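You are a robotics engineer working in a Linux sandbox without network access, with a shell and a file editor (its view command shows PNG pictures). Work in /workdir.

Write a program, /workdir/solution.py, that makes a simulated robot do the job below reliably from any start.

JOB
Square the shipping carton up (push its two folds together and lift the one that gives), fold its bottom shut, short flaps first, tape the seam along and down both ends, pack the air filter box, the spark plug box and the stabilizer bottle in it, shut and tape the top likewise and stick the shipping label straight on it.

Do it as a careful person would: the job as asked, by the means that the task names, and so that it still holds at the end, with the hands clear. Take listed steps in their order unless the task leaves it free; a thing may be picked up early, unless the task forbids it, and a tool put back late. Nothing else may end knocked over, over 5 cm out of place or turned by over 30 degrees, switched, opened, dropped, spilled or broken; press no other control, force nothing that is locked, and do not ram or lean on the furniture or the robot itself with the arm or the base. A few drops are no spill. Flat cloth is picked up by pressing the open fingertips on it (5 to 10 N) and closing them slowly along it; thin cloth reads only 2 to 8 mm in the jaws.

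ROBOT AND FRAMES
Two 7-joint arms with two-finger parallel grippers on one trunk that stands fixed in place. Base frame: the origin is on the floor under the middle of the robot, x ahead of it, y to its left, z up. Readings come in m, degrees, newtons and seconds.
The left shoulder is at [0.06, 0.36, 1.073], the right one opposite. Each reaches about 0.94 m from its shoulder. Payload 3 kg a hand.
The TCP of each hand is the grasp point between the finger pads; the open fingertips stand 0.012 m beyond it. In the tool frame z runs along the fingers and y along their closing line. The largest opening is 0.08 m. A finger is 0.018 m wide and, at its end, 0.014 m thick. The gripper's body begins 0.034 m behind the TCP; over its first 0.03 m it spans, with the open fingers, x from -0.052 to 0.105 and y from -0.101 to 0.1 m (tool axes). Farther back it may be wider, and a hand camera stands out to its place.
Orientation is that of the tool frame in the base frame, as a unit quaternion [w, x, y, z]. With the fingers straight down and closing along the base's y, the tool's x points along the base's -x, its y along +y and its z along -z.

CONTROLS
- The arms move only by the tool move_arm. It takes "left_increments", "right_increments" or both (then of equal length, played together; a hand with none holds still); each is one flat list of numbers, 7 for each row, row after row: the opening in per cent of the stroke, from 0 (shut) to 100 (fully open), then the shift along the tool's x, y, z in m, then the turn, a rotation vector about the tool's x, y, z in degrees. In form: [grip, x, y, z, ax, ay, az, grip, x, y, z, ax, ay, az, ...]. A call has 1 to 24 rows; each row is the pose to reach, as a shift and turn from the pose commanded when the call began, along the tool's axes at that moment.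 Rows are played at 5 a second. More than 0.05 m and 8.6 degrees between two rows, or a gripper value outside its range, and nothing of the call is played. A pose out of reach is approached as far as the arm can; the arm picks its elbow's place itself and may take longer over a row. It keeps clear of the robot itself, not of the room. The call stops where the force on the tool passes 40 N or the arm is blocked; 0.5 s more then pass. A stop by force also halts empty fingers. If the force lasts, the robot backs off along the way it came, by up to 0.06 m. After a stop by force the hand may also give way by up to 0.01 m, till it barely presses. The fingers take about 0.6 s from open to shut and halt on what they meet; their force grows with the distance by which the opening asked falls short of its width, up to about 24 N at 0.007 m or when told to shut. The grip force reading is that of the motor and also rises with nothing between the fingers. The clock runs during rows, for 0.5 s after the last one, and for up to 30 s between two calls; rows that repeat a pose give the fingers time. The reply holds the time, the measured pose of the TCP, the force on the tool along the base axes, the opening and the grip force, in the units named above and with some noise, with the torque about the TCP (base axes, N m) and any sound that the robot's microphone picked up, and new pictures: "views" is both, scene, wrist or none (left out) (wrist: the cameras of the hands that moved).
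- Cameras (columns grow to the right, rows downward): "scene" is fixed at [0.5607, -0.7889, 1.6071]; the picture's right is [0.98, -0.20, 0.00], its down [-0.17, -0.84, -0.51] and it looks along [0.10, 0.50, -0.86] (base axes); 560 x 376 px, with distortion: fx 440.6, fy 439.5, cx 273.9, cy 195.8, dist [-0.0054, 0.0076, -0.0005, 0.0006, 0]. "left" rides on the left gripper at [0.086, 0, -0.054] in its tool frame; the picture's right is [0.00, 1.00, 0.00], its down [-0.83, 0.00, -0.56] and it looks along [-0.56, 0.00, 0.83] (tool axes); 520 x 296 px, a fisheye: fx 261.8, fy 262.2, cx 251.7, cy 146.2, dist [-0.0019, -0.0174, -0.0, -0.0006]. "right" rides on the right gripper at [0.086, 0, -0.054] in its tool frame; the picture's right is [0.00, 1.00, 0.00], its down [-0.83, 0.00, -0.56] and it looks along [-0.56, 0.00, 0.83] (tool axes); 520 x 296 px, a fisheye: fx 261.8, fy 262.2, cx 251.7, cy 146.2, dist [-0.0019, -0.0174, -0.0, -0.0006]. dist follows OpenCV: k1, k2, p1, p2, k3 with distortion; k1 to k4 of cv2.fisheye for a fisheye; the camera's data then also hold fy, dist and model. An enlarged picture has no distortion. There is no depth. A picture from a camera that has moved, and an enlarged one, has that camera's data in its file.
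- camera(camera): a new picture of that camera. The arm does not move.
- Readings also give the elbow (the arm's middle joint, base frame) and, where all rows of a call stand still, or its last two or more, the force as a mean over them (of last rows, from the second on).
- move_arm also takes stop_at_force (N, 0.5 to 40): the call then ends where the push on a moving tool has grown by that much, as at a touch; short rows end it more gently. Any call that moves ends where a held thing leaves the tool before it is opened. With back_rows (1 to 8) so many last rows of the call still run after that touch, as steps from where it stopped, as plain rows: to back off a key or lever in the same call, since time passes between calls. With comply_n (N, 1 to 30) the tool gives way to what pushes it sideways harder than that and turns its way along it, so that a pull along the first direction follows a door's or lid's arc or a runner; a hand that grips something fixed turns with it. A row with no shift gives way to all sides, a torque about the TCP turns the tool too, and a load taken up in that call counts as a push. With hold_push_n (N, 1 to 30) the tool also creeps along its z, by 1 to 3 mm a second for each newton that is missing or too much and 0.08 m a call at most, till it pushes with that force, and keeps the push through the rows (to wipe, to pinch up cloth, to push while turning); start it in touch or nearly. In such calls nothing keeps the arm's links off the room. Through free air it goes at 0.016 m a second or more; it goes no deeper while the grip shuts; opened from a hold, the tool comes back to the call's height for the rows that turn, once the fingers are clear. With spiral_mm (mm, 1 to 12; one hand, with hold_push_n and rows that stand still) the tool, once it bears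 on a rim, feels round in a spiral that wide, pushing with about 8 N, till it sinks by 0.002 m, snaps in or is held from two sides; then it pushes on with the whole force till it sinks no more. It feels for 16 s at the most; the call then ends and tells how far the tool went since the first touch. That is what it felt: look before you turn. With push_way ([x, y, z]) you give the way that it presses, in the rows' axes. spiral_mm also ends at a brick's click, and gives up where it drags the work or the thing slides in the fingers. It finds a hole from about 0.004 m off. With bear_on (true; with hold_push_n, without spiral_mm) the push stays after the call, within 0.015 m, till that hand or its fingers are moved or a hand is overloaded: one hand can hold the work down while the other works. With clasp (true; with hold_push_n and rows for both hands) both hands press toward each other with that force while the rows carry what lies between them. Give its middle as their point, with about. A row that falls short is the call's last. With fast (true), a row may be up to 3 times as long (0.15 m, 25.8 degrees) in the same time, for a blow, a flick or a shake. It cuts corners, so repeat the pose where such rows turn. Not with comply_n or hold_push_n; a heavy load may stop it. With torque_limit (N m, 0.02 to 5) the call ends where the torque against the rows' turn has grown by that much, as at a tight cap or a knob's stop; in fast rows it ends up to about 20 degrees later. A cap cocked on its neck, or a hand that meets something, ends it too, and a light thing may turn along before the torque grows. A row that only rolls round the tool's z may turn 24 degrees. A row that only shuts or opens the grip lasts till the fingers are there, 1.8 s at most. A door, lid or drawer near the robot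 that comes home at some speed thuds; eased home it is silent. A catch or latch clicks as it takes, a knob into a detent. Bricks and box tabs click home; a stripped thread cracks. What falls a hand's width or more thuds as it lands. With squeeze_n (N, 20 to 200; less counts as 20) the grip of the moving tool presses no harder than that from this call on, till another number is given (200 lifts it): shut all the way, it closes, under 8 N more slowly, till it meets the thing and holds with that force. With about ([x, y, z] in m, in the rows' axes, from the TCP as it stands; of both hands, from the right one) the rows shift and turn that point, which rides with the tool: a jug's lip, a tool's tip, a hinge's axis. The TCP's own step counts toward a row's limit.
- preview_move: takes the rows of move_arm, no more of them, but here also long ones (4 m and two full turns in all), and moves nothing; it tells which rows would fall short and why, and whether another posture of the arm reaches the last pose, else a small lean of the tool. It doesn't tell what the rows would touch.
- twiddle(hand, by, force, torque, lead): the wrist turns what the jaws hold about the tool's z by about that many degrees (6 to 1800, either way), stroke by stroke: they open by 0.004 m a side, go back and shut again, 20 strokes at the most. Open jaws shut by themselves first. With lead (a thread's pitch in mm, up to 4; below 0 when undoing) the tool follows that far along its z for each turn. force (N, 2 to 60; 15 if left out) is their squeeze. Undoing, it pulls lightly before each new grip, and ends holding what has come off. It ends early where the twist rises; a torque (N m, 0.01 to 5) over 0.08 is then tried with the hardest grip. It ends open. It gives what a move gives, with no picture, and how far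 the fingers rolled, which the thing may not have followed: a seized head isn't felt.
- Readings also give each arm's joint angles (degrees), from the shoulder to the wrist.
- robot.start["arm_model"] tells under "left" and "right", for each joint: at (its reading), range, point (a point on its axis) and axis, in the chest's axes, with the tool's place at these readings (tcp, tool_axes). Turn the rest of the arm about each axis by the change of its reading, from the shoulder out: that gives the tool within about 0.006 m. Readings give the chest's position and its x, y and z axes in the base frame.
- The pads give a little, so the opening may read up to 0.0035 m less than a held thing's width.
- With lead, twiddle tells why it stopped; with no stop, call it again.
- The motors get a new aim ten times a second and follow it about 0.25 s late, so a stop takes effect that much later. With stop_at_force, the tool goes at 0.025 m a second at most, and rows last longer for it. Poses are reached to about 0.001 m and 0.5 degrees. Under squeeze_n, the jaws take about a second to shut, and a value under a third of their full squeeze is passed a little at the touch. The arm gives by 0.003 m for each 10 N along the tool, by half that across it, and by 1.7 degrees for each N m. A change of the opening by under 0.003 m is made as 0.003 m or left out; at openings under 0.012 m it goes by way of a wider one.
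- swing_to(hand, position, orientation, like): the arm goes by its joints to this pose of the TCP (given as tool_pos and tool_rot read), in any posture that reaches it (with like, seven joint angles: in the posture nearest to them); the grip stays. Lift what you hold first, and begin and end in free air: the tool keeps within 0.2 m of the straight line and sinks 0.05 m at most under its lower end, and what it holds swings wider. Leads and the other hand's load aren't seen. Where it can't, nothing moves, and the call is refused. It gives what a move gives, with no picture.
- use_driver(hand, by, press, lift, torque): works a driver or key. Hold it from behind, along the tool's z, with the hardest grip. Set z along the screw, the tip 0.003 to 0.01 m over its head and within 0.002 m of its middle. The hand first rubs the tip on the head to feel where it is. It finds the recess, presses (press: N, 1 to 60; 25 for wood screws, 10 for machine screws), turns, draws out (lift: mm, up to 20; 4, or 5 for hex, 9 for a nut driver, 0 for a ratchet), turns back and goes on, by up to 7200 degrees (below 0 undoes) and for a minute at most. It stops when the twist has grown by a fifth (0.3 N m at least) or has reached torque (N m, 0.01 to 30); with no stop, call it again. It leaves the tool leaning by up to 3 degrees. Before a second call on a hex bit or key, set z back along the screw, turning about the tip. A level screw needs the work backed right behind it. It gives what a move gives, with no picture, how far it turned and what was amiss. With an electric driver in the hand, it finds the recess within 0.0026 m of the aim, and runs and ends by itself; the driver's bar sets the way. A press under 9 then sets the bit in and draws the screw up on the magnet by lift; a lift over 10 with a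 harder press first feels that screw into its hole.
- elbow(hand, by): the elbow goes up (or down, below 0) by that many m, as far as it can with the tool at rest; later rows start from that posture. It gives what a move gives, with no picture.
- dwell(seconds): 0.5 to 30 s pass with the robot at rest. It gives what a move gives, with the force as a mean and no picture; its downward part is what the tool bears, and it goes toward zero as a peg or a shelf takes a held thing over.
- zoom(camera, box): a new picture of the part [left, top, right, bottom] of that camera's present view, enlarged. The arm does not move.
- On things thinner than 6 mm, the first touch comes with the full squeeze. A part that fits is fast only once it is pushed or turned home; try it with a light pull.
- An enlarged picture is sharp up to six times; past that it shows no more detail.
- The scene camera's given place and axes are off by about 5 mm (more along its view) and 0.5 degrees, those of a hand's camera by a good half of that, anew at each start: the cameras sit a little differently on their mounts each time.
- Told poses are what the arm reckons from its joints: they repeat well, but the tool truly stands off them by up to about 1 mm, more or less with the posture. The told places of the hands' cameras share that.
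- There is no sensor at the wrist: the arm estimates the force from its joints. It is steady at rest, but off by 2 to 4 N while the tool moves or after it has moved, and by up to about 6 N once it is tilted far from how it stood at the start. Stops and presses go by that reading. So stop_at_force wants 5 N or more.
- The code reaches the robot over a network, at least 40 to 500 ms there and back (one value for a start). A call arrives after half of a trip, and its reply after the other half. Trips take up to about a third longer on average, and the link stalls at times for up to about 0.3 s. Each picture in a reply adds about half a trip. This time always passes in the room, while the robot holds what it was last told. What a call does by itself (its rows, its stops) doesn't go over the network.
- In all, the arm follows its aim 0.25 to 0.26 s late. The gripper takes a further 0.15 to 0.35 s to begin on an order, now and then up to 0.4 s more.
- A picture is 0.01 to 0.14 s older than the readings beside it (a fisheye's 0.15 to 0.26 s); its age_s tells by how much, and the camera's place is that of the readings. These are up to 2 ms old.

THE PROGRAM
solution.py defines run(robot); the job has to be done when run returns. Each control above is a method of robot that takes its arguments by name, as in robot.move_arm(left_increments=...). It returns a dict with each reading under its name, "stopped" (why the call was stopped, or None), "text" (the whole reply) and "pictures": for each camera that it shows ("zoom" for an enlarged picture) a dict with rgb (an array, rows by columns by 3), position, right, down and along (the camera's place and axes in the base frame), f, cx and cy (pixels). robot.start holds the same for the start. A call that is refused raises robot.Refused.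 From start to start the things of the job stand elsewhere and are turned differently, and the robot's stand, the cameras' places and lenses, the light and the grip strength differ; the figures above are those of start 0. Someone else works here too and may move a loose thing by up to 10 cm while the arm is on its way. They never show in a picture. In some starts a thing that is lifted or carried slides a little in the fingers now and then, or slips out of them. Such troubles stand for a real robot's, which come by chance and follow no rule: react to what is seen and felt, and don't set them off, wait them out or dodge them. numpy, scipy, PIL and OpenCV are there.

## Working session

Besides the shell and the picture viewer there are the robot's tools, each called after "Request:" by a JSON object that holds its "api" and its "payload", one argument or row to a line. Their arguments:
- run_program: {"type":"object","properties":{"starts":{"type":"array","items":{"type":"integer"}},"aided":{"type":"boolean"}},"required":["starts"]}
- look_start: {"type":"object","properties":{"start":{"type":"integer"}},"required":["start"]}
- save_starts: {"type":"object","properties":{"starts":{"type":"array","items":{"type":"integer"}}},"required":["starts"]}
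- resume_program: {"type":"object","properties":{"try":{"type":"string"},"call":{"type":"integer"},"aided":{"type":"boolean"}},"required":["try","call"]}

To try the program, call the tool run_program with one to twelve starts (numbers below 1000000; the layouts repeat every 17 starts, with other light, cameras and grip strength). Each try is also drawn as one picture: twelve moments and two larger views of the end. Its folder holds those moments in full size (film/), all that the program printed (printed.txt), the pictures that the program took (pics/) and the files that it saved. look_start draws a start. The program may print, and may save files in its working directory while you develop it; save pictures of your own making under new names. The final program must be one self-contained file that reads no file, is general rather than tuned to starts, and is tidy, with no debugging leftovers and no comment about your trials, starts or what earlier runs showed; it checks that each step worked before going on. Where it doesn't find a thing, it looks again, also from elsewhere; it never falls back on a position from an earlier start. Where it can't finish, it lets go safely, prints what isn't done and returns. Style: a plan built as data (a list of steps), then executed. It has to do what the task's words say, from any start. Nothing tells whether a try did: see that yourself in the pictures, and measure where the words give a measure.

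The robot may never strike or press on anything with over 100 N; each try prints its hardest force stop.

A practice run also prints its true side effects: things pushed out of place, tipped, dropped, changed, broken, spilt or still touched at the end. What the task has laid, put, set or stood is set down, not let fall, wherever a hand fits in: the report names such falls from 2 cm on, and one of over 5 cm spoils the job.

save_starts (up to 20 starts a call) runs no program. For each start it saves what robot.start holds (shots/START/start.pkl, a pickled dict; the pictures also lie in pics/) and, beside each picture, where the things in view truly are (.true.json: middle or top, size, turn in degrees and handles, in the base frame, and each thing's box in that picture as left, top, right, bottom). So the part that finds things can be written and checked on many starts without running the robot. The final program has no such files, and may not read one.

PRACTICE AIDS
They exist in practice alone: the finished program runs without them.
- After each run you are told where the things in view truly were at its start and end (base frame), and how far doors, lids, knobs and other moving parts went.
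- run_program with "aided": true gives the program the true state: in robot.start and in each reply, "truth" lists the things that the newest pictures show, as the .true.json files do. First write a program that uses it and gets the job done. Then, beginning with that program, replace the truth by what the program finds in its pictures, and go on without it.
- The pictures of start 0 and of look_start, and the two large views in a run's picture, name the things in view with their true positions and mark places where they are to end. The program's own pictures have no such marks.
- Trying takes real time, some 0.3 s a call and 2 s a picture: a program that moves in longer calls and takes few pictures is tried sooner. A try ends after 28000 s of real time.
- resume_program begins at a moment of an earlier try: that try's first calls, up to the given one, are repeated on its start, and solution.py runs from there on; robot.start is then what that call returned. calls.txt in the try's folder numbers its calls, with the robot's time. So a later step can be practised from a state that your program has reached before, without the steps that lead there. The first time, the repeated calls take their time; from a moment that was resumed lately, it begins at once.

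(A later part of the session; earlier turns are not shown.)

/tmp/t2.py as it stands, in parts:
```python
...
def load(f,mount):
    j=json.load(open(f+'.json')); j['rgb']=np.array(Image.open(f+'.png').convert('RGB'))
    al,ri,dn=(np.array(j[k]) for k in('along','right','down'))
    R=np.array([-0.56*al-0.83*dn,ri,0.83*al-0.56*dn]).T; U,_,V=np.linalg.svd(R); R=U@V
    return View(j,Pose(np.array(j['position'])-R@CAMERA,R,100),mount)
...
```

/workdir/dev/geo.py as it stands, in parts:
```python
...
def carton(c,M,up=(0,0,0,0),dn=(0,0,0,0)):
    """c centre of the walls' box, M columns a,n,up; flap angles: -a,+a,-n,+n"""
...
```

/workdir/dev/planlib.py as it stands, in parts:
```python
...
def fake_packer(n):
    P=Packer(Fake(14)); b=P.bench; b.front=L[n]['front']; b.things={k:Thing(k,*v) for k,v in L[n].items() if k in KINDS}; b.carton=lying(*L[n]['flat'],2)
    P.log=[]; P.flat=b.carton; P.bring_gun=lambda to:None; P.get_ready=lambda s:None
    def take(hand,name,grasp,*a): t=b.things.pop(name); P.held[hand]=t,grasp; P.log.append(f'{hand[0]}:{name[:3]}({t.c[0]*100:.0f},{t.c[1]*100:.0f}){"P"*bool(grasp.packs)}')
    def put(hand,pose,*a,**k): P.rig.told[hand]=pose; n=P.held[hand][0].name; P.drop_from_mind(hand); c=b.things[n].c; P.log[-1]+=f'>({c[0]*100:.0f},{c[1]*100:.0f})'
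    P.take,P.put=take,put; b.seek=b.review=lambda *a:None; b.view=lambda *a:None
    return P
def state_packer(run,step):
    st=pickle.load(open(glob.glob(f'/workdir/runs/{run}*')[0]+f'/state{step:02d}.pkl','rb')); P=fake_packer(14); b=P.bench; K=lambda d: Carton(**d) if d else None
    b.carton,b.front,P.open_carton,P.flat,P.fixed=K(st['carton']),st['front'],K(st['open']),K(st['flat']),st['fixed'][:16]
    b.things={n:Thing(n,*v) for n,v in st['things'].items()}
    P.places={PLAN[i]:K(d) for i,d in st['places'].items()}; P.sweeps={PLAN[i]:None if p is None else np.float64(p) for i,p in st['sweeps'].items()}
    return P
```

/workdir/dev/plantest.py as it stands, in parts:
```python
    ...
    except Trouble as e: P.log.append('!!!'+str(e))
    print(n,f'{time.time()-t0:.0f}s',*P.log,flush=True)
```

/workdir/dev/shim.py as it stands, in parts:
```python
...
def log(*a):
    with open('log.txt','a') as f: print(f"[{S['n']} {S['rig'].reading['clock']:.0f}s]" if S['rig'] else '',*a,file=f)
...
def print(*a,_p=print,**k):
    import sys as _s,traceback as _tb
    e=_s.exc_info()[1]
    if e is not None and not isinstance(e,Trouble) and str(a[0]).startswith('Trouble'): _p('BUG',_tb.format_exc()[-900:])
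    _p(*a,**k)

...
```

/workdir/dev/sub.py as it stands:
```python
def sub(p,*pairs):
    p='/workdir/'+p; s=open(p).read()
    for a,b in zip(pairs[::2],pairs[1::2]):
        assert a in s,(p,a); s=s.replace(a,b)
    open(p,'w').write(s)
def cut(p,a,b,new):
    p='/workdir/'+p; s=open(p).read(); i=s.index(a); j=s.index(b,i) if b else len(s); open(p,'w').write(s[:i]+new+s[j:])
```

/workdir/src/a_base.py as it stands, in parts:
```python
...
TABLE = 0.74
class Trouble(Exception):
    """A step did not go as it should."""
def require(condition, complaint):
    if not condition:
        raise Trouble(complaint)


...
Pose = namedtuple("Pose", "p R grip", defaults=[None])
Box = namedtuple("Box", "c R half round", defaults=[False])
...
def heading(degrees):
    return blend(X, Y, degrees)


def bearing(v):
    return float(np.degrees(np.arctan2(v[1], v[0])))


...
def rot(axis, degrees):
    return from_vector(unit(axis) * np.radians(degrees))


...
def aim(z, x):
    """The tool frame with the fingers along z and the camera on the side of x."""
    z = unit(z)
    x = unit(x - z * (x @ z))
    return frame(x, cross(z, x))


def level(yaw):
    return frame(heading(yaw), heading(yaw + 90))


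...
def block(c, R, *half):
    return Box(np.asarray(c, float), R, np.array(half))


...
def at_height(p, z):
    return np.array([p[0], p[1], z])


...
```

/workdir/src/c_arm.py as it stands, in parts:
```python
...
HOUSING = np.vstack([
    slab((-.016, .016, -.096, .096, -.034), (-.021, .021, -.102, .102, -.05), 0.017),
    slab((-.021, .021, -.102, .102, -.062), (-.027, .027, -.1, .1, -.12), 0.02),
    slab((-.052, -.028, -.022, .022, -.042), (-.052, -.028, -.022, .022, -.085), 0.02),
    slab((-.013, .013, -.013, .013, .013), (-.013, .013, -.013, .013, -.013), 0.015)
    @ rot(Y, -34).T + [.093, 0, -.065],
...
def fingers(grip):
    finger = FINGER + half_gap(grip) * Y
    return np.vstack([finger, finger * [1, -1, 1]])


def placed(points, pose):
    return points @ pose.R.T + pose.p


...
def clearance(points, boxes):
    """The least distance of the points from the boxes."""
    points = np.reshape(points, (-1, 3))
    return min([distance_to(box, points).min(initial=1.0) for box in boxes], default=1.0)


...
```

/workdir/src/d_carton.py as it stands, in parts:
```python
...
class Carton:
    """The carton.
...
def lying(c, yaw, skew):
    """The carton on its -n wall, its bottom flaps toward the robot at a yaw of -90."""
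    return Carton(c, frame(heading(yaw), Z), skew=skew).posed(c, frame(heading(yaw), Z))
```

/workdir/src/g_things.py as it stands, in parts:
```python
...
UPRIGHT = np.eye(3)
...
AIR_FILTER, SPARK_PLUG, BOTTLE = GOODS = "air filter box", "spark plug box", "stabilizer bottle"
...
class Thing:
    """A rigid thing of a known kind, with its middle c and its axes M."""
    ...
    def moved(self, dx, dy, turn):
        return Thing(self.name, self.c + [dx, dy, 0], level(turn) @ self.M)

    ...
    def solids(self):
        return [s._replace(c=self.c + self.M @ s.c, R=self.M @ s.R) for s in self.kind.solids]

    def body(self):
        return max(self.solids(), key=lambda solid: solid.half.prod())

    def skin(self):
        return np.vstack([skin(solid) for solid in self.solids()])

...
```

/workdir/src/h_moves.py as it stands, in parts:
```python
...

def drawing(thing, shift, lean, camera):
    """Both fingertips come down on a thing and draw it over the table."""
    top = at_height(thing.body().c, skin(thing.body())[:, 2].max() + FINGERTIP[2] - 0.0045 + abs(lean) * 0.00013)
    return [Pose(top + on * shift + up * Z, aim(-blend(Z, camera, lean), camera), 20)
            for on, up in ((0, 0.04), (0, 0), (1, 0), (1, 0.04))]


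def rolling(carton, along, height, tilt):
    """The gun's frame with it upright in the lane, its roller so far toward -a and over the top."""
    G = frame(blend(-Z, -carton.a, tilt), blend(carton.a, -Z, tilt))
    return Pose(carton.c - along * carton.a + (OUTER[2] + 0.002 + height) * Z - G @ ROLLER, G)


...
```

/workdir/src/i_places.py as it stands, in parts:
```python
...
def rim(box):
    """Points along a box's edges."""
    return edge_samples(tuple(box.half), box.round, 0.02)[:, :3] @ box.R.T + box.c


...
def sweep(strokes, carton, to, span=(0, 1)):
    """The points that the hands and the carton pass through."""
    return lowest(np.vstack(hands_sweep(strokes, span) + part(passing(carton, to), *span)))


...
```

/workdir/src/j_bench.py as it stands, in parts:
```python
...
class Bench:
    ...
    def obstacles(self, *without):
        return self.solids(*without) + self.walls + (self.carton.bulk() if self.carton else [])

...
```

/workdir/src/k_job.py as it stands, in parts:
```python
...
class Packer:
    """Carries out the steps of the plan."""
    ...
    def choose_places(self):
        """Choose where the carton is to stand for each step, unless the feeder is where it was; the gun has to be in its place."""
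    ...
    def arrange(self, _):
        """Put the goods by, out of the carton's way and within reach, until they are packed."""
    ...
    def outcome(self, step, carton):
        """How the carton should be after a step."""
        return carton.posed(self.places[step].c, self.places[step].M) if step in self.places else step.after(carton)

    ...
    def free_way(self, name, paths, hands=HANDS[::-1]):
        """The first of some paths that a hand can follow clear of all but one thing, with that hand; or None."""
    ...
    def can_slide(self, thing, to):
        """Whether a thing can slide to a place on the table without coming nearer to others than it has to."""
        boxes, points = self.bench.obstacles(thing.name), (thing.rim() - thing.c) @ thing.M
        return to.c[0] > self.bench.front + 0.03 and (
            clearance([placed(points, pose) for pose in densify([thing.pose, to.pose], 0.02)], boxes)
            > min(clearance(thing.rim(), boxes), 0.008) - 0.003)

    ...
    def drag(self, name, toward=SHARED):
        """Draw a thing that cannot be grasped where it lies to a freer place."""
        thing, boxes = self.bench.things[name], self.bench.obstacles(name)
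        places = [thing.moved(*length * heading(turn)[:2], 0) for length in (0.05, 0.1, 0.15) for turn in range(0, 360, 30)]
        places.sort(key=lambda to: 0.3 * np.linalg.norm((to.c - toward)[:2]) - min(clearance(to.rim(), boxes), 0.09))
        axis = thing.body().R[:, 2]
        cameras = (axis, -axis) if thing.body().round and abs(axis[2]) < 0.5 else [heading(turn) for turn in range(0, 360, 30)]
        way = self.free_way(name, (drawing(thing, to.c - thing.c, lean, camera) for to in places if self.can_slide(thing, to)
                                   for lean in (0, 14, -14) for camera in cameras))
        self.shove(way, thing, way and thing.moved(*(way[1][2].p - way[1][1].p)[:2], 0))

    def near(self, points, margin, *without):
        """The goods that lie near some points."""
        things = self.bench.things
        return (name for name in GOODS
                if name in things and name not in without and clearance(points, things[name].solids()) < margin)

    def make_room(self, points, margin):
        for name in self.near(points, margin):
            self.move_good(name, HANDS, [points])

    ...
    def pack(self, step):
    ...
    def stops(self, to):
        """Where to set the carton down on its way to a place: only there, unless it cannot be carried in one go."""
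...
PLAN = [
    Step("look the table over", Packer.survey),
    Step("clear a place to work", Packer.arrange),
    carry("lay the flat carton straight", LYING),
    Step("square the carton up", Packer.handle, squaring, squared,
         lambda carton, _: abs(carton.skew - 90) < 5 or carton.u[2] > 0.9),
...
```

```bash
cd /workdir && python3 - <<'E'
exec(open('dev/sub.py').read())
cut('src/h_moves.py','def drawing(thing','def rolling(','''# Tool frames from plumb to far aslant, with the camera on any side.
LEANS = [rot(heading(about), lean) @ aim(-Z, heading(turn))
         for lean, about in [(0, 0), *itertools.product((14, 30, 45), range(0, 360, 45))] for turn in range(0, 360, 30)]


def drawing(thing, shift, R):
    """The fingertips come down on a thing and draw it over the table."""
    middle, tips = thing.body().c, fingers(20) @ R.T
    top = max(skin(solid)[:, 2].max() for solid in thing.solids() if np.linalg.norm((solid.c - middle)[:2]) < 0.02)
    press = at_height(middle, top - 0.0045) - tips[tips[:, 2] < tips[:, 2].min() + 0.001].mean(0)
    return [Pose(press + on * shift + up * Z, R, 20) for on, up in ((0, 0.04), (0, 0), (1, 0), (1, 0.04))]


''')
cut('src/k_job.py','        axis = thing.body().R[:, 2]\n        cameras','        self.shove(way, thing, way and','''        axis = thing.body().R[:, 2]
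        may_roll = thing.body().round and abs(axis[2]) < 0.5
        tools = [level(bearing(axis)) @ R for R in LEANS if abs(R[1, 1]) > 0.99 or not may_roll]

        @functools.cache
        def fits(i):
            path = drawing(thing, 0, tools[i])
            housing = placed(HOUSING, path[1])
            return min(housing[:, 2].min() - TABLE, clearance(housing, thing.solids())) > 0.008 and self.free_way(name, [path])

        way = self.free_way(name, (drawing(thing, to.c - thing.c, R) for to in places if self.can_slide(thing, to)
                                   for i, R in enumerate(tools) if fits(i)))
''')
E
cat > /tmp/t5.py <<'E'
exec(open('/workdir/dev/planlib.py').read())
st=pickle.load(open('/workdir/runs/106_start68/state01.pkl','rb')); p=pickle.load(open('/tmp/p68.pkl','rb'))
P=fake_packer(14); b=P.bench; K=lambda d: Carton(**d) if d else None
b.carton,b.front,P.flat=K(st['carton']),st['front'],K(st['flat']); b.things={n:Thing(n,*v) for n,v in st['things'].items()}; b.walls=[Box(*w) for w in st['walls']]
P.places={PLAN[i]:K(d) for i,d in p['places'].items()}; P.sweeps={PLAN[i]:s for i,s in p['sweeps'].items()}; P.open_carton=K(p['open'])
flat=b.carton
for start in (flat,lying([.592,-.336,0],-84.5,2)):
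  for c,yaw in (([.58,-.36],-85),([.59,-.32],-80),([.59,-.33],-80)):
    b.carton=start; t0=time.time(); print(c,yaw,[(k.c[:2].round(3),round(k.yaw)) for k in P.stops(lying([*c,0],yaw,2))],round(time.time()-t0,1))
b.carton=flat
b.things[SPARK_PLUG]=Thing(SPARK_PLUG,[.8887,-.1651,.753],level(51.5))
def shove(way,thing,to):
    require(way,'no room'); h,path=way; print('drag',h,thing.c.round(3),'->',to.c.round(3),'z',path[0].R[:,2].round(2),'x',path[0].R[:,0].round(2)); b.things[thing.name]=to
P.shove=shove; P.choose_places=lambda:None
t0=time.time(); P.arrange(None); print(P.log,time.time()-t0)
E
python3 /tmp/t5.py; grep -n "== \|TROUBLE" runs/099_start56/log.txt | cut -c1-150 | tail -12
```

```text
[0.58, -0.36] -85 [(array([ 0.58, -0.36]), -85)] 0.2
[0.59, -0.32] -80 [(array([ 0.59 , -0.365]), -80), (array([ 0.59, -0.32]), -80)] 0.4
[0.59, -0.33] -80 [(array([ 0.59 , -0.375]), -80), (array([ 0.59, -0.33]), -80)] 0.4
[0.58, -0.36] -85 [(array([ 0.58, -0.36]), -85)] 0.1
[0.59, -0.32] -80 [(array([ 0.59 , -0.365]), -80), (array([ 0.59, -0.32]), -80)] 0.3
[0.59, -0.33] -80 [(array([ 0.59 , -0.375]), -80), (array([ 0.59, -0.33]), -80)] 0.3
drag right [ 0.889 -0.165  0.753] -> [ 0.864 -0.208  0.753] z [ 0.5  -0.   -0.87] x [0.87 0.   0.5 ]
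['r:spa(86,-21)>(59,8)', 'l:air(61,-7)P>(64,18)'] 4.517643213272095
1:[0 0s] == 0 look the table over  cpu0
10:[16 35s] == 1 clear a place to work  cpu16
17:[33 106s] == 2 lay the flat carton straight  cpu44
19:[42 132s] == 3 square the carton up  cpu45
21:[64 200s] == 4 stand it bottom up  cpu47
22:[64 200s]    TROUBLE the left arm finds no way to [ 0.56 -0.13  0.84]
25:[68 205s]    TROUBLE the left arm finds no way to [ 0.56 -0.13  0.84]
28:[72 210s]    TROUBLE the left arm finds no way to [ 0.56 -0.13  0.84]
31:[76 215s]    TROUBLE the left arm finds no way to [ 0.56 -0.13  0.84]
34:[80 219s]    TROUBLE the left arm finds no way to [ 0.56 -0.13  0.84]
37:[84 224s]    TROUBLE the left arm finds no way to [ 0.56 -0.13  0.84]
```

```bash
cd /workdir && cat > /tmp/t6.py <<'E'
exec(open('/workdir/dev/planlib.py').read())
P=state_packer('099_start56',4); b=P.bench
print([(k.c[:2].round(3),round(k.yaw)) for k in P.stops(P.outcome(PLAN[4],b.carton))], b.carton.c)
E
python3 /tmp/t6.py
cat > dev/mc.py <<'E'
# mc.py SEED N layouts... : shift one thing by 5..10 cm at a random moment and play the plan on the model alone
exec(open('/workdir/dev/planlib.py').read())
import copy as _c
seed,N=map(int,sys.argv[1:3]); rng=np.random.default_rng(seed)
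def wire(P):
    b=P.bench
    b.walls=[block([0.6,-0.93-0.105,1.0],UPRIGHT,1.0,0.1,1.0)]
    b.review=lambda v=(): [b.packed.__setitem__(k,b.things.pop(k)) for k in list(b.things) if k in GOODS and np.linalg.norm((b.things[k].c-b.carton.c)[:2])<.08 and b.carton.skew>80 and b.carton.far_flaps.min()>80]
    def shove(way,thing,to):
        require(way,f'no room for {thing.name} at {thing.c[:2].round(3)} yaw {bearing(thing.M[:,0]):.0f}'); P.log.append(f'DRAG{way[0][0]}{np.degrees(np.arccos(-way[1][0].R[2,2])):.0f}:{thing.name[:3]}({thing.c[0]*100:.0f},{thing.c[1]*100:.0f})>({to.c[0]*100:.0f},{to.c[1]*100:.0f})'); b.things[thing.name]=to
    P.shove=shove
def disturb(P,name):
    b=P.bench; t=b.things[name]
    for _ in range(200):
        d=rng.uniform(.06,.1)*heading(rng.uniform(-110,110) if rng.random()<.7 else rng.uniform(0,360)); to=t.moved(d[0],d[1],rng.uniform(-10,10))
        pts=np.vstack([to.rim(),to.skin()])
        if to.c[0]>b.front+.03 and clearance(pts,b.obstacles(name))>.004 and all(clearance(rim(s),to.solids())>.004 for s in b.obstacles(name)[:-1] if s.half.max()<.5):
            b.things[name]=to; P.log.append(f'*{name[:3]}>({to.c[0]*100:.0f},{to.c[1]*100:.0f})'); return
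def attempt(P,f):
    for k in range(3):
        try: return f()
        except Trouble as e: err=e; P.log.append('~')
    raise err
for n in map(int,sys.argv[3:]):
    P0=fake_packer(n); wire(P0); P0.choose_places()
    for k in range(N):
        t0=time.time(); P=fake_packer(n); wire(P); b=P.bench; P.places,P.sweeps,P.open_carton,P.fixed=dict(P0.places),dict(P0.sweeps),P0.open_carton,P0.fixed
        name=GOODS[k%3]; take=P.take; done=[]
        def take2(hand,nm,*a,take=take,P=P,name=name,done=done):
            if nm==name and not done: done.append(1); disturb(P,nm); raise Trouble('moved')
            take(hand,nm,*a)
        P.take=take2; ok='ok '
        try:
            attempt(P,lambda:P.arrange(None)); P.log.append('|')
            for s in PLAN[2:17]:
                if s.action is Packer.pack: attempt(P,lambda:P.pack(s))
                else:
                    goal=P.outcome(s,b.carton); st=P.stops(goal) if s.strokes is carrying else [goal]
                    if len(st)>1: P.log.append(f'STOP{PLAN.index(s)}')
                    for to in st:
                        if s.action is Packer.handle: attempt(P,lambda:P.make_room(sweep(s.strokes(b.carton,to),b.carton,to),0.006))
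                        b.carton=to
                    P.sweeps.pop(s,None)
        except Trouble as e: P.log.append('!!!'+str(e)); ok='BAD'
        print(ok,n,f'{time.time()-t0:.0f}s',*P.log,flush=True)
E
export OMP_NUM_THREADS=1 OPENBLAS_NUM_THREADS=1
nohup python3 dev/mc.py 1 9 0 1 2 3 4 5 6 7 8 > /tmp/mc1.txt 2>&1 &
nohup python3 dev/mc.py 2 9 9 10 11 12 13 14 15 16 > /tmp/mc2.txt 2>&1 &
sleep 500; cat /tmp/mc1.txt /tmp/mc2.txt | cut -c1-230
```

```text
[(array([ 0.66, -0.36]), -90), (array([ 0.62, -0.36]), -90)] [ 0.621 -0.269  0.818]
ok  0 7s r:spa(82,-21)>(58,8) *air>(63,0) ~ | l:air(63,0)>(61,-5) r:air(61,-5)P>(62,-29) r:spa(58,8)P>(71,-28) r:sta(68,9)P>(67,-28)
BAD 0 4s *spa>(86,-14) ~ ~ ~ !!!no room for spark plug box at [ 0.862 -0.139] yaw 50
ok  0 6s r:spa(82,-21)>(58,8) l:air(61,-7)P>(63,18) | r:air(63,18)P>(62,-29) r:spa(58,8)P>(71,-28) *sta>(66,16) ~ r:sta(66,16)P>(67,-28)
ok  0 8s r:spa(82,-21)>(58,8) *air>(63,-13) ~ r:air(63,-13)>(61,20) | r:air(61,20)P>(62,-29) r:spa(58,8)P>(71,-28) r:sta(68,9)P>(67,-28)
ok  0 9s *spa>(91,-21) ~ r:spa(91,-21)>(61,10) l:air(61,-7)P>(61,23) | r:air(61,23)P>(62,-29) r:spa(61,10)P>(71,-28) r:sta(68,9)P>(67,-28)
ok  0 6s r:spa(82,-21)>(58,8) l:air(61,-7)P>(63,18) | r:air(63,18)P>(62,-29) r:spa(58,8)P>(71,-28) *sta>(59,7) ~ r:sta(59,7)P>(67,-28)
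ok  0 9s r:spa(82,-21)>(58,8) *air>(58,-13) ~ l:air(58,-13)P>(61,20) | r:air(61,20)P>(62,-29) r:spa(58,8)P>(71,-28) r:sta(68,9)P>(67,-28)
BAD 0 4s *spa>(84,-14) ~ ~ ~ !!!no room for spark plug box at [ 0.84  -0.144] yaw 41
ok  0 6s r:spa(82,-21)>(58,8) l:air(61,-7)P>(63,18) | r:air(63,18)P>(62,-29) r:spa(58,8)P>(71,-28) *sta>(75,3) ~ r:sta(75,3)P>(67,-28)
ok  1 11s *air>(69,-1) ~ l:air(69,-1)>(58,15) r:spa(76,1)>(76,5) | r:air(58,15)P>(62,-21) l:spa(76,5)>(66,5) r:spa(66,5)P>(71,-21) r:sta(73,12)P>(67,-21)
BAD 1 10s l:air(65,8)P>(58,15) *spa>(82,8) ~ ~ ~ !!!no room for spark plug box at [0.816 0.081] yaw 80
ok  1 10s l:air(65,8)P>(58,15) r:spa(76,1)>(76,5) | r:air(58,15)P>(62,-21) l:spa(76,5)>(66,5) r:spa(66,5)P>(71,-21) *sta>(82,15) ~ l:sta(82,15)P>(68,8) r:sta(68,8)P>(67,-21)
ok  1 11s *air>(69,-0) ~ l:air(69,-0)>(58,15) r:spa(76,1)>(76,5) | r:air(58,15)P>(62,-21) l:spa(76,5)>(66,5) r:spa(66,5)P>(71,-21) r:sta(73,12)P>(67,-21)
BAD 1 10s l:air(65,8)P>(58,15) *spa>(81,8) ~ ~ ~ !!!no room for spark plug box at [0.806 0.081] yaw 75
ok  1 11s l:air(65,8)P>(58,15) r:spa(76,1)>(76,5) | r:air(58,15)P>(62,-21) l:spa(76,5)>(66,5) r:spa(66,5)P>(71,-21) *sta>(76,21) ~ l:sta(76,21)P>(66,10) r:sta(66,10)P>(67,-21)
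ok  1 11s *air>(70,2) ~ l:air(70,2)P>(58,15) r:spa(76,1)>(76,5) | r:air(58,15)P>(62,-21) l:spa(76,5)>(66,5) r:spa(66,5)P>(71,-21) r:sta(73,12)P>(67,-21)
ok  1 15s l:air(65,8)P>(58,15) *spa>(82,-2) ~ r:spa(82,-2)>(66,13) | r:air(58,15)P>(62,-21) l:spa(66,13)>(66,8) r:spa(66,8)P>(71,-21) r:sta(73,12)P>(67,-21)
ok  1 9s l:air(65,8)P>(58,15) r:spa(76,1)>(76,5) | r:air(58,15)P>(62,-21) l:spa(76,5)>(66,5) r:spa(66,5)P>(71,-21) *sta>(74,21) ~ l:sta(74,21)P>(66,10) r:sta(66,10)P>(67,-21)
ok  2 13s r:spa(74,-2)P>(68,10) l:sta(62,-6)P>(78,18) | *air>(73,26) ~ l:air(73,26)P>(61,8) r:air(61,8)P>(62,-21) r:spa(68,10)P>(71,-21) l:sta(78,18)P>(68,8) r:sta(68,8)P>(67,-21)
ok  2 13s *spa>(79,-7) ~ r:spa(79,-7)P>(68,10) l:sta(62,-6)P>(78,18) | l:air(67,21)P>(61,8) r:air(61,8)P>(62,-21) r:spa(68,10)P>(71,-21) l:sta(78,18)P>(68,8) r:sta(68,8)P>(67,-21)
ok  2 21s r:spa(74,-2)P>(68,10) *sta>(59,2) ~ l:sta(59,2)P>(78,18) | l:air(67,21)P>(61,8) r:air(61,8)P>(62,-21) r:spa(68,10)P>(71,-21) l:sta(78,18)P>(68,8) r:sta(68,8)P>(67,-21)
ok  2 13s r:spa(74,-2)P>(68,10) l:sta(62,-6)P>(78,18) | *air>(65,29) ~ l:air(65,29)P>(58,20) r:air(58,20)P>(62,-21) r:spa(68,10)P>(71,-21) l:sta(78,18)P>(68,8) r:sta(68,8)P>(67,-21)
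ok  2 14s *spa>(82,-6) ~ r:spa(82,-6)>(68,10) l:sta(62,-6)P>(78,18) | l:air(67,21)P>(61,8) r:air(61,8)P>(62,-21) r:spa(68,10)P>(71,-21) l:sta(78,18)P>(68,8) r:sta(68,8)P>(67,-21)
ok  2 21s r:spa(74,-2)P>(68,10) *sta>(60,-0) ~ l:sta(60,-0)P>(78,18) | l:air(67,21)P>(61,8) r:air(61,8)P>(62,-21) r:spa(68,10)P>(71,-21) l:sta(78,18)P>(68,8) r:sta(68,8)P>(67,-21)
ok  2 13s r:spa(74,-2)P>(68,10) l:sta(62,-6)P>(78,18) | *air>(65,27) ~ l:air(65,27)P>(58,20) r:air(58,20)P>(62,-21) r:spa(68,10)P>(71,-21) l:sta(78,18)P>(68,8) r:sta(68,8)P>(67,-21)
ok  2 15s *spa>(66,-4) ~ l:spa(66,-4)>(58,15) l:sta(62,-6)P>(78,18) | l:air(67,21)P>(68,5) r:air(68,5)P>(62,-21) r:spa(58,15)P>(71,-21) l:sta(78,18)P>(68,8) r:sta(68,8)P>(67,-21)
ok  2 23s r:spa(74,-2)P>(68,10) *sta>(66,-2) ~ l:sta(66,-2)P>(78,18) | l:air(67,21)P>(61,8) r:air(61,8)P>(62,-21) r:spa(68,10)P>(71,-21) l:sta(78,18)P>(68,8) r:sta(68,8)P>(67,-21)
ok  3 5s *air>(71,15) ~ | l:air(71,15)P>(66,10) r:air(66,10)P>(66,-17) l:spa(76,6)>(71,5) r:spa(71,5)P>(75,-17) l:sta(78,20)P>(66,10) r:sta(66,10)P>(71,-17)
ok  3 5s l:air(67,9)>(63,15) | r:air(63,15)P>(66,-17) *spa>(75,12) ~ l:spa(75,12)>(68,8) r:spa(68,8)P>(75,-17) l:sta(78,20)P>(66,10) r:sta(66,10)P>(71,-17)
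ok  3 5s l:air(67,9)>(63,15) | r:air(63,15)P>(66,-17) l:spa(76,6)>(71,5) r:spa(71,5)P>(75,-17) *sta>(80,14) ~ l:sta(80,14)P>(68,8) r:sta(68,8)P>(71,-17)
ok  3 5s *air>(67,3) ~ l:air(67,3)P>(63,15) | r:air(63,15)P>(66,-17) l:spa(76,6)>(71,5) r:spa(71,5)P>(75,-17) l:sta(78,20)P>(66,10) r:sta(66,10)P>(71,-17)
BAD 3 5s l:air(67,9)>(63,15) | r:air(63,15)P>(66,-17) *spa>(81,0) ~ ~ ~ !!!no room for spark plug box at [0.813 0.005] yaw 123
ok  3 4s l:air(67,9)>(63,15) | r:air(63,15)P>(66,-17) l:spa(76,6)>(71,5) r:spa(71,5)P>(75,-17) *sta>(86,23) ~ l:sta(86,23)P>(68,8) r:sta(68,8)P>(71,-17)
ok  3 5s *air>(69,2) ~ l:air(69,2)P>(63,15) | r:air(63,15)P>(66,-17) l:spa(76,6)>(71,5) r:spa(71,5)P>(75,-17) l:sta(78,20)P>(66,10) r:sta(66,10)P>(71,-17)
ok  3 6s l:air(67,9)>(63,15) | r:air(63,15)P>(66,-17) *spa>(79,0) ~ DRAGl30:spa(79,0)>(71,5) l:spa(71,5)P>(68,5) r:spa(68,5)P>(75,-17) l:sta(78,20)P>(66,10) r:sta(66,10)P>(71,-17)
ok  3 5s l:air(67,9)>(63,15) | r:air(63,15)P>(66,-17) l:spa(76,6)>(71,5) r:spa(71,5)P>(75,-17) *sta>(75,27) ~ l:sta(75,27)P>(63,13) r:sta(63,13)P>(71,-17)
ok  4 9s *air>(63,-10) ~ l:air(63,-10)>(61,15) l:sta(63,-3)P>(63,23) | l:air(61,15)>(61,13) r:air(61,13)P>(61,-23) r:spa(71,6)P>(70,-23) r:sta(63,23)P>(66,-23)
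BAD 4 14s l:air(69,-13)P>(61,15) l:sta(63,-3)P>(63,23) | l:air(61,15)>(63,13) r:air(63,13)P>(61,-23) *spa>(72,-3) ~ DRAGr14:spa(72,-3)>(62,-3) DRAGr0:spa(62,-3)>(57,-3) ~ DRAGr0:spa(57,-3)>(62,-3) DRAGr0:spa(62,-3)>(57,-3) ~ !!!th
ok  4 11s l:air(69,-13)P>(61,15) *sta>(70,1) ~ l:sta(70,1)P>(63,23) | l:air(61,15)>(63,13) r:air(63,13)P>(61,-23) r:spa(71,6)P>(70,-23) r:sta(63,23)P>(66,-23)
ok  4 8s *air>(71,-19) ~ r:air(71,-19)P>(61,13) l:sta(63,-3)P>(58,23) | r:air(61,13)P>(61,-23) r:spa(71,6)P>(70,-23) r:sta(58,23)P>(66,-23)
BAD 4 16s l:air(69,-13)P>(61,15) l:sta(63,-3)P>(63,23) | l:air(61,15)>(63,13) r:air(63,13)P>(61,-23) *spa>(73,-2) ~ DRAGl30:spa(73,-2)>(63,-2) DRAGr14:spa(63,-2)>(59,-5) ~ DRAGr14:spa(59,-5)>(64,-5) DRAGr14:spa(64,-5)>(59,-5) ~ !!
ok  9 16s *air>(78,-11) ~ r:air(78,-11)P>(63,18) r:spa(92,-17)>(71,20) l:sta(67,5)P>(71,10) | r:air(63,18)P>(66,-19) l:spa(71,20)P>(61,18) r:spa(61,18)P>(75,-19) r:sta(71,10)P>(71,-19)
BAD 9 11s r:air(69,-7)P>(63,18) *spa>(92,-9) ~ ~ ~ !!!no room for spark plug box at [ 0.921 -0.095] yaw 44
ok  9 17s r:air(69,-7)P>(63,18) r:spa(92,-17)>(71,23) *sta>(70,-1) ~ l:sta(70,-1)P>(73,13) | r:air(63,18)P>(66,-19) l:spa(71,23)P>(61,18) r:spa(61,18)P>(75,-19) r:sta(73,13)P>(71,-19)
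ok  9 30s *air>(63,-14) ~ r:air(63,-14)P>(63,18) l:sta(67,5)P>(73,18) r:spa(92,-17)>(68,8) | r:air(63,18)>(63,-42) r:air(63,-42)P>(66,-19) l:spa(68,8)>(63,8) r:spa(63,8)P>(75,-19) l:sta(73,18)P>(66,10) r:sta(66,10)P>(71,-19)
BAD 9 10s r:air(69,-7)P>(63,18) *spa>(93,-9) ~ ~ ~ !!!no room for spark plug box at [ 0.931 -0.089] yaw 37
ok  9 15s r:air(69,-7)P>(63,18) r:spa(92,-17)>(71,23) *sta>(70,14) ~ | r:air(63,18)>(63,-42) r:air(63,-42)P>(66,-19) l:spa(71,23)>(61,10) r:spa(61,10)P>(75,-19) r:sta(70,14)P>(71,-19)
ok  9 27s *air>(62,-1) ~ l:air(62,-1)P>(63,18) l:sta(67,5)P>(73,18) r:spa(92,-17)>(68,8) | r:air(63,18)>(63,-42) r:air(63,-42)P>(66,-19) l:spa(68,8)>(63,8) r:spa(63,8)P>(75,-19) l:sta(73,18)P>(66,10) r:sta(66,10)P>(71,-19)
ok  9 32s r:air(69,-7)P>(63,18) *spa>(85,-12) ~ l:sta(67,5)P>(73,15) r:spa(85,-12)>(66,5) | r:air(63,18)>(63,-42) r:air(63,-42)P>(66,-19) l:spa(66,5)>(66,8) r:spa(66,8)P>(75,-19) l:sta(73,15)P>(66,10) r:sta(66,10)P>(71,-19)
ok  9 14s r:air(69,-7)P>(63,18) r:spa(92,-17)>(71,23) *sta>(72,9) ~ | r:air(63,18)P>(66,-19) l:spa(71,23)P>(61,18) r:spa(61,18)P>(75,-19) r:sta(72,9)P>(71,-19)
ok  10 5s l:spa(74,-2)P>(58,10) l:sta(67,9)P>(63,15) | *air>(88,10) ~ DRAGl30:air(88,10)>(80,15) l:air(80,15)P>(71,5) r:air(71,5)P>(62,-21) r:spa(58,10)P>(71,-21) r:sta(63,15)P>(67,-21)
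ok  10 7s *spa>(72,-8) ~ l:spa(72,-8)P>(58,10) l:sta(67,9)P>(63,15) | l:air(80,10)>(68,5) r:air(68,5)P>(62,-21) l:spa(58,10)>(58,8) r:spa(58,8)P>(71,-21) r:sta(63,15)P>(67,-21)
ok  10 5s l:spa(74,-2)P>(58,10) *sta>(65,15) ~ | l:air(80,10)>(71,5) r:air(71,5)P>(62,-21) l:spa(58,10)>(58,8) r:spa(58,8)P>(71,-21) r:sta(65,15)P>(67,-21)
ok  10 5s l:spa(74,-2)P>(58,10) l:sta(67,9)P>(63,15) | *air>(87,13) ~ l:air(87,13)>(68,5) r:air(68,5)P>(62,-21) r:spa(58,10)P>(71,-21) r:sta(63,15)P>(67,-21)
ok  10 6s *spa>(77,-9) ~ l:spa(77,-9)>(58,10) l:sta(67,9)P>(63,15) | l:air(80,10)>(68,5) r:air(68,5)P>(62,-21) r:spa(58,10)P>(71,-21) r:sta(63,15)P>(67,-21)
ok  10 5s l:spa(74,-2)P>(58,10) *sta>(65,18) ~ | l:air(80,10)>(71,5) r:air(71,5)P>(62,-21) r:spa(58,10)P>(71,-21) r:sta(65,18)P>(67,-21)
ok  10 5s l:spa(74,-2)P>(58,10) l:sta(67,9)P>(63,15) | *air>(81,20) ~ l:air(81,20)P>(68,5) r:air(68,5)P>(62,-21) r:spa(58,10)P>(71,-21) r:sta(63,15)P>(67,-21)
ok  10 7s *spa>(76,-11) ~ l:spa(76,-11)>(61,18) l:sta(67,9)P>(71,15) | l:air(80,10)>(71,5) r:air(71,5)P>(62,-21) r:spa(61,18)P>(71,-21) r:sta(71,15)P>(67,-21)
ok  10 6s l:spa(74,-2)P>(58,10) *sta>(65,1) ~ l:sta(65,1)P>(63,15) | l:air(80,10)>(68,5) r:air(68,5)P>(62,-21) r:spa(58,10)P>(71,-21) r:sta(63,15)P>(67,-21)
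ok  11 19s *air>(68,-8) ~ l:air(68,-8)P>(63,15) l:spa(73,1)>(73,20) | l:air(63,15)>(63,8) r:air(63,8)P>(66,-17) l:spa(73,20)P>(63,15) r:spa(63,15)P>(75,-17) r:sta(73,10)P>(71,-17)
ok  11 21s l:air(62,-0)P>(63,15) *spa>(81,1) ~ DRAGr30:spa(81,1)>(72,-4) l:spa(72,-4)P>(73,20) | l:air(63,15)>(63,8) r:air(63,8)P>(66,-17) l:spa(73,20)P>(63,13) r:spa(63,13)P>(75,-17) r:sta(73,10)P>(71,-17)
ok  11 16s l:air(62,-0)P>(63,15) l:spa(73,1)>(73,20) | l:air(63,15)>(63,8) r:air(63,8)P>(66,-17) l:spa(73,20)P>(63,15) r:spa(63,15)P>(75,-17) *sta>(73,1) ~ l:sta(73,1)>(68,8) r:sta(68,8)P>(71,-17)
ok  11 20s *air>(66,-5) ~ l:air(66,-5)P>(63,15) l:spa(73,1)>(73,20) | l:air(63,15)>(63,8) r:air(63,8)P>(66,-17) l:spa(73,20)P>(63,15) r:spa(63,15)P>(75,-17) r:sta(73,10)P>(71,-17)
ok  11 22s l:air(62,-0)P>(63,15) *spa>(82,-0) ~ DRAGr30:spa(82,-0)>(74,-5) l:spa(74,-5)P>(73,20) | l:air(63,15)>(63,8) r:air(63,8)P>(66,-17) l:spa(73,20)P>(63,15) r:spa(63,15)P>(75,-17) r:sta(73,10)P>(71,-17)
ok  11 16s l:air(62,-0)P>(63,15) l:spa(73,1)>(73,20) | l:air(63,15)>(63,8) r:air(63,8)P>(66,-17) l:spa(73,20)P>(63,15) r:spa(63,15)P>(75,-17) *sta>(75,4) ~ l:sta(75,4)>(68,8) r:sta(68,8)P>(71,-17)
ok  11 18s *air>(61,8) ~ r:spa(73,1)>(63,23) l:air(61,8)>(73,20) | l:air(73,20)>(63,8) r:air(63,8)P>(66,-17) r:spa(63,23)P>(75,-17) r:sta(73,10)P>(71,-17)
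BAD 11 16s l:air(62,-0)P>(63,15) *spa>(77,9) ~ ~ ~ !!!no room for spark plug box at [0.774 0.093] yaw 98
ok  11 16s l:air(62,-0)P>(63,15) l:spa(73,1)>(73,20) | l:air(63,15)>(63,8) r:air(63,8)P>(66,-17) l:spa(73,20)P>(63,15) r:spa(63,15)P>(75,-17) *sta>(71,17) ~ l:sta(71,17)P>(66,10) r:sta(66,10)P>(71,-17)
ok  12 6s r:spa(74,1)>(61,15) *air>(73,5) ~ | l:air(73,5)>(71,5) r:air(71,5)P>(62,-21) r:spa(61,15)P>(71,-21) l:sta(81,17)P>(68,8) r:sta(68,8)P>(67,-21)
ok  12 6s *spa>(76,-6) ~ r:spa(76,-6)P>(58,10) l:air(64,2)P>(71,10) | r:air(71,10)P>(62,-21) r:spa(58,10)P>(71,-21) l:sta(81,17)P>(68,8) r:sta(68,8)P>(67,-21)
ok  12 5s r:spa(74,1)>(61,15) l:air(64,2)P>(71,10) | r:air(71,10)P>(62,-21) r:spa(61,15)P>(71,-21) *sta>(89,18) ~ l:sta(89,18)>(68,8) r:sta(68,8)P>(67,-21)
ok  12 7s r:spa(74,1)>(61,15) *air>(59,-3) ~ l:air(59,-3)P>(71,8) | r:air(71,8)P>(62,-21) r:spa(61,15)P>(71,-21) l:sta(81,17)P>(68,8) r:sta(68,8)P>(67,-21)
ok  12 6s *spa>(76,-6) ~ r:spa(76,-6)P>(58,10) l:air(64,2)P>(71,10) | r:air(71,10)P>(62,-21) r:spa(58,10)P>(71,-21) l:sta(81,17)P>(68,8) r:sta(68,8)P>(67,-21)
ok  12 5s r:spa(74,1)>(61,15) l:air(64,2)P>(71,10) | r:air(71,10)P>(62,-21) r:spa(61,15)P>(71,-21) *sta>(88,20) ~ l:sta(88,20)>(68,8) r:sta(68,8)P>(67,-21)
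ok  12 6s r:spa(74,1)>(61,15) *air>(68,7) ~ l:air(68,7)P>(71,8) | r:air(71,8)P>(62,-21) r:spa(61,15)P>(71,-21) l:sta(81,17)P>(68,8) r:sta(68,8)P>(67,-21)
BAD 12 5s *spa>(78,7) ~ ~ ~ !!!no room for spark plug box at [0.78  0.067] yaw 79
ok  12 6s r:spa(74,1)>(61,15) l:air(64,2)P>(71,10) | r:air(71,10)P>(62,-21) r:spa(61,15)P>(71,-21) *sta>(76,25) ~ l:sta(76,25)P>(63,13) r:sta(63,13)P>(67,-21)
```

```bash
cd /workdir && sleep 240; grep -c . /tmp/mc1.txt /tmp/mc2.txt; grep -h "BAD\|STOP" /tmp/mc1.txt /tmp/mc2.txt | sed 's/\(BAD [0-9]*\).*\*/\1 */' | cut -c1-250; pgrep -f mc.py
```

```text
/tmp/mc1.txt:71
/tmp/mc2.txt:65
BAD 0 *spa>(86,-14) ~ ~ ~ !!!no room for spark plug box at [ 0.862 -0.139] yaw 50
BAD 0 *spa>(84,-14) ~ ~ ~ !!!no room for spark plug box at [ 0.84  -0.144] yaw 41
BAD 1 *spa>(82,8) ~ ~ ~ !!!no room for spark plug box at [0.816 0.081] yaw 80
BAD 1 *spa>(81,8) ~ ~ ~ !!!no room for spark plug box at [0.806 0.081] yaw 75
BAD 3 *spa>(81,0) ~ ~ ~ !!!no room for spark plug box at [0.813 0.005] yaw 123
BAD 4 *spa>(72,-3) ~ DRAGr14:spa(72,-3)>(62,-3) DRAGr0:spa(62,-3)>(57,-3) ~ DRAGr0:spa(57,-3)>(62,-3) DRAGr0:spa(62,-3)>(57,-3) ~ !!!the spark plug box cannot be moved
BAD 4 *spa>(73,-2) ~ DRAGl30:spa(73,-2)>(63,-2) DRAGr14:spa(63,-2)>(59,-5) ~ DRAGr14:spa(59,-5)>(64,-5) DRAGr14:spa(64,-5)>(59,-5) ~ !!!the spark plug box cannot be moved
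BAD 9 *spa>(92,-9) ~ ~ ~ !!!no room for spark plug box at [ 0.921 -0.095] yaw 44
BAD 9 *spa>(93,-9) ~ ~ ~ !!!no room for spark plug box at [ 0.931 -0.089] yaw 37
BAD 11 *spa>(77,9) ~ ~ ~ !!!no room for spark plug box at [0.774 0.093] yaw 98
BAD 12 *spa>(78,7) ~ ~ ~ !!!no room for spark plug box at [0.78  0.067] yaw 79
BAD 14 *spa>(70,-2) ~ DRAGr14:spa(70,-2)>(65,-2) DRAGr14:spa(65,-2)>(60,-2) ~ DRAGr14:spa(60,-2)>(65,-2) DRAGr14:spa(65,-2)>(60,-2) ~ !!!the spark plug box cannot be moved
BAD 14 *spa>(73,-2) ~ DRAGr14:spa(73,-2)>(63,-2) DRAGr0:spa(63,-2)>(58,-2) ~ DRAGr0:spa(58,-2)>(63,-2) DRAGr0:spa(63,-2)>(58,-2) ~ !!!the spark plug box cannot be moved
ok  15 8s *air>(57,-11) ~ l:air(57,-11)P>(61,13) l:sta(62,-0)P>(58,23) | STOP2 r:air(61,13)P>(61,-25) l:spa(76,9)P>(68,8) r:spa(68,8)P>(70,-25) r:sta(58,23)P>(66,-25)
ok  15 6s r:air(64,-8)P>(61,13) l:sta(62,-0)P>(58,23) | STOP2 r:air(61,13)P>(61,-25) *spa>(79,14) ~ l:spa(79,14)P>(68,8) r:spa(68,8)P>(70,-25) r:sta(58,23)P>(66,-25)
ok  15 8s r:air(64,-8)P>(61,13) *sta>(62,6) ~ l:sta(62,6)P>(58,23) | STOP2 r:air(61,13)P>(61,-25) l:spa(76,9)P>(68,8) r:spa(68,8)P>(70,-25) r:sta(58,23)P>(66,-25)
ok  15 7s *air>(57,-13) ~ l:air(57,-13)P>(61,13) l:sta(62,-0)P>(58,23) | STOP2 r:air(61,13)P>(61,-25) l:spa(76,9)P>(68,8) r:spa(68,8)P>(70,-25) r:sta(58,23)P>(66,-25)
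ok  15 7s r:air(64,-8)P>(61,13) l:sta(62,-0)P>(58,23) | STOP2 r:air(61,13)P>(61,-25) *spa>(78,2) ~ DRAGl14:spa(78,2)>(63,2) l:spa(63,2)P>(63,3) r:spa(63,3)P>(70,-25) r:sta(58,23)P>(66,-25)
ok  15 8s r:air(64,-8)P>(61,13) *sta>(67,3) ~ l:sta(67,3)P>(58,23) | STOP2 r:air(61,13)P>(61,-25) l:spa(76,9)P>(68,8) r:spa(68,8)P>(70,-25) r:sta(58,23)P>(66,-25)
ok  15 5s *air>(70,-1) ~ l:sta(62,-0)P>(61,10) | STOP2 r:air(70,-1)P>(61,-25) l:spa(76,9)P>(71,3) r:spa(71,3)P>(70,-25) r:sta(61,10)P>(66,-25)
ok  15 6s r:air(64,-8)P>(61,13) l:sta(62,-0)P>(58,23) | STOP2 r:air(61,13)P>(61,-25) *spa>(78,14) ~ l:spa(78,14)P>(68,8) r:spa(68,8)P>(70,-25) r:sta(58,23)P>(66,-25)
ok  15 9s r:air(64,-8)P>(61,13) *sta>(65,-8) ~ l:sta(65,-8)P>(58,23) | STOP2 r:air(61,13)P>(61,-25) l:spa(76,9)P>(68,8) r:spa(68,8)P>(70,-25) r:sta(58,23)P>(66,-25)
22505
22506
```

```bash
cd /workdir; pgrep -f mc.py; grep -c . /tmp/mc1.txt /tmp/mc2.txt; grep -h "BAD" /tmp/mc1.txt /tmp/mc2.txt | wc -l; grep -n "def shove" -B22 -A36 src/k_job.py; grep -n "^LEANS" -B2 -A14 src/h_moves.py; wc -l solution.py
```

```text
/tmp/mc1.txt:81
/tmp/mc2.txt:72
14
200-        self.take(relay.hand, name, relay.grasp)
201-        self.put(relay.hand, shifted(compose(relay.place.pose, relay.grasp.pose), 0.0005 * Z))
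202-        self.bench.review([self.bench.view(relay.hand)])
203-
204-    def free_way(self, name, paths, hands=HANDS[::-1]):
205-        """The first of some paths that a hand can follow clear of all but one thing, with that hand; or None."""
206-        boxes = self.bench.obstacles(name)
207-        for path in paths:
208-            able = [hand for hand in hands if all(self.rig.arms[hand].stretch(pose.p, pose.R[:, 2]) < STRETCH for pose in path)]
209-            if able and clearance([placed(hand_shape(pose.grip), pose) for pose in densify(path, 0.02)], boxes) > 0.007:
210-                for hand in able:
211-                    if self.rig.best_ease(hand, path, boxes) > 6:
212-                        return hand, path
213-        return None
214-
215-    def can_slide(self, thing, to):
216-        """Whether a thing can slide to a place on the table without coming nearer to others than it has to."""
217-        boxes, points = self.bench.obstacles(thing.name), (thing.rim() - thing.c) @ thing.M
218-        return to.c[0] > self.bench.front + 0.03 and (
219-            clearance([placed(points, pose) for pose in densify([thing.pose, to.pose], 0.02)], boxes)
220-            > min(clearance(thing.rim(), boxes), 0.008) - 0.003)
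221-
222:    def shove(self, way, thing, to):
223-        """Move a thing to about a place by a path of the fingertips, and look where it ends."""
224-        require(way, f"there is no room to get at the {thing.name}")
225-        hand, path = way
226-        self.bench.go(hand, path[0], path)
227-        self.bench.doubted.add(thing.name)
228-        self.rig.move(**{hand: path[1]}, step=0.005, hold=2)
229-        self.rig.move(**{hand: path[2:]}, step=0.008)
230-        self.bench.things[thing.name] = to
231-        self.bench.review()
232-
233-    def drag(self, name, toward=SHARED):
234-        """Draw a thing that cannot be grasped where it lies to a freer place."""
235-        thing, boxes = self.bench.things[name], self.bench.obstacles(name)
236-        places = [thing.moved(*length * heading(turn)[:2], 0) for length in (0.05, 0.1, 0.15) for turn in range(0, 360, 30)]
237-        places.sort(key=lambda to: 0.3 * np.linalg.norm((to.c - toward)[:2]) - min(clearance(to.rim(), boxes), 0.09))
238-        axis = thing.body().R[:, 2]
239-        may_roll = thing.body().round and abs(axis[2]) < 0.5
240-        tools = [level(bearing(axis)) @ R for R in LEANS if abs(R[1, 1]) > 0.99 or not may_roll]
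241-
242-        @functools.cache
243-        def fits(i):
244-            path = drawing(thing, 0, tools[i])
245-            housing = placed(HOUSING, path[1])
246-            return min(housing[:, 2].min() - TABLE, clearance(housing, thing.solids())) > 0.008 and self.free_way(name, [path])
247-
248-        way = self.free_way(name, (drawing(thing, to.c - thing.c, R) for to in places if self.can_slide(thing, to)
249-                                   for i, R in enumerate(tools) if fits(i)))
250-        self.shove(way, thing, way and thing.moved(*(way[1][2].p - way[1][1].p)[:2], 0))
251-
252-    def near(self, points, margin, *without):
253-        """The goods that lie near some points."""
254-        things = self.bench.things
255-        return (name for name in GOODS
256-                if name in things and name not in without and clearance(points, things[name].solids()) < margin)
257-
258-    def make_room(self, points, margin):
259-
260-# Tool frames from plumb to far aslant, with the camera on any side.
261:LEANS = [rot(heading(about), lean) @ aim(-Z, heading(turn))
262-         for lean, about in [(0, 0), *itertools.product((14, 30, 45), range(0, 360, 45))] for turn in range(0, 360, 30)]
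263-
264-
265-def drawing(thing, shift, R):
266-    """The fingertips come down on a thing and draw it over the table."""
267-    middle, tips = thing.body().c, fingers(20) @ R.T
268-    top = max(skin(solid)[:, 2].max() for solid in thing.solids() if np.linalg.norm((solid.c - middle)[:2]) < 0.02)
269-    press = at_height(middle, top - 0.0045) - tips[tips[:, 2] < tips[:, 2].min() + 0.001].mean(0)
270-    return [Pose(press + on * shift + up * Z, R, 20) for on, up in ((0, 0.04), (0, 0), (1, 0), (1, 0.04))]
271-
272-
273-def rolling(carton, along, height, tilt):
274-    """The gun's frame with it upright in the lane, its roller so far toward -a and over the top."""
275-    G = frame(blend(-Z, -carton.a, tilt), blend(carton.a, -Z, tilt))
2556 solution.py
```

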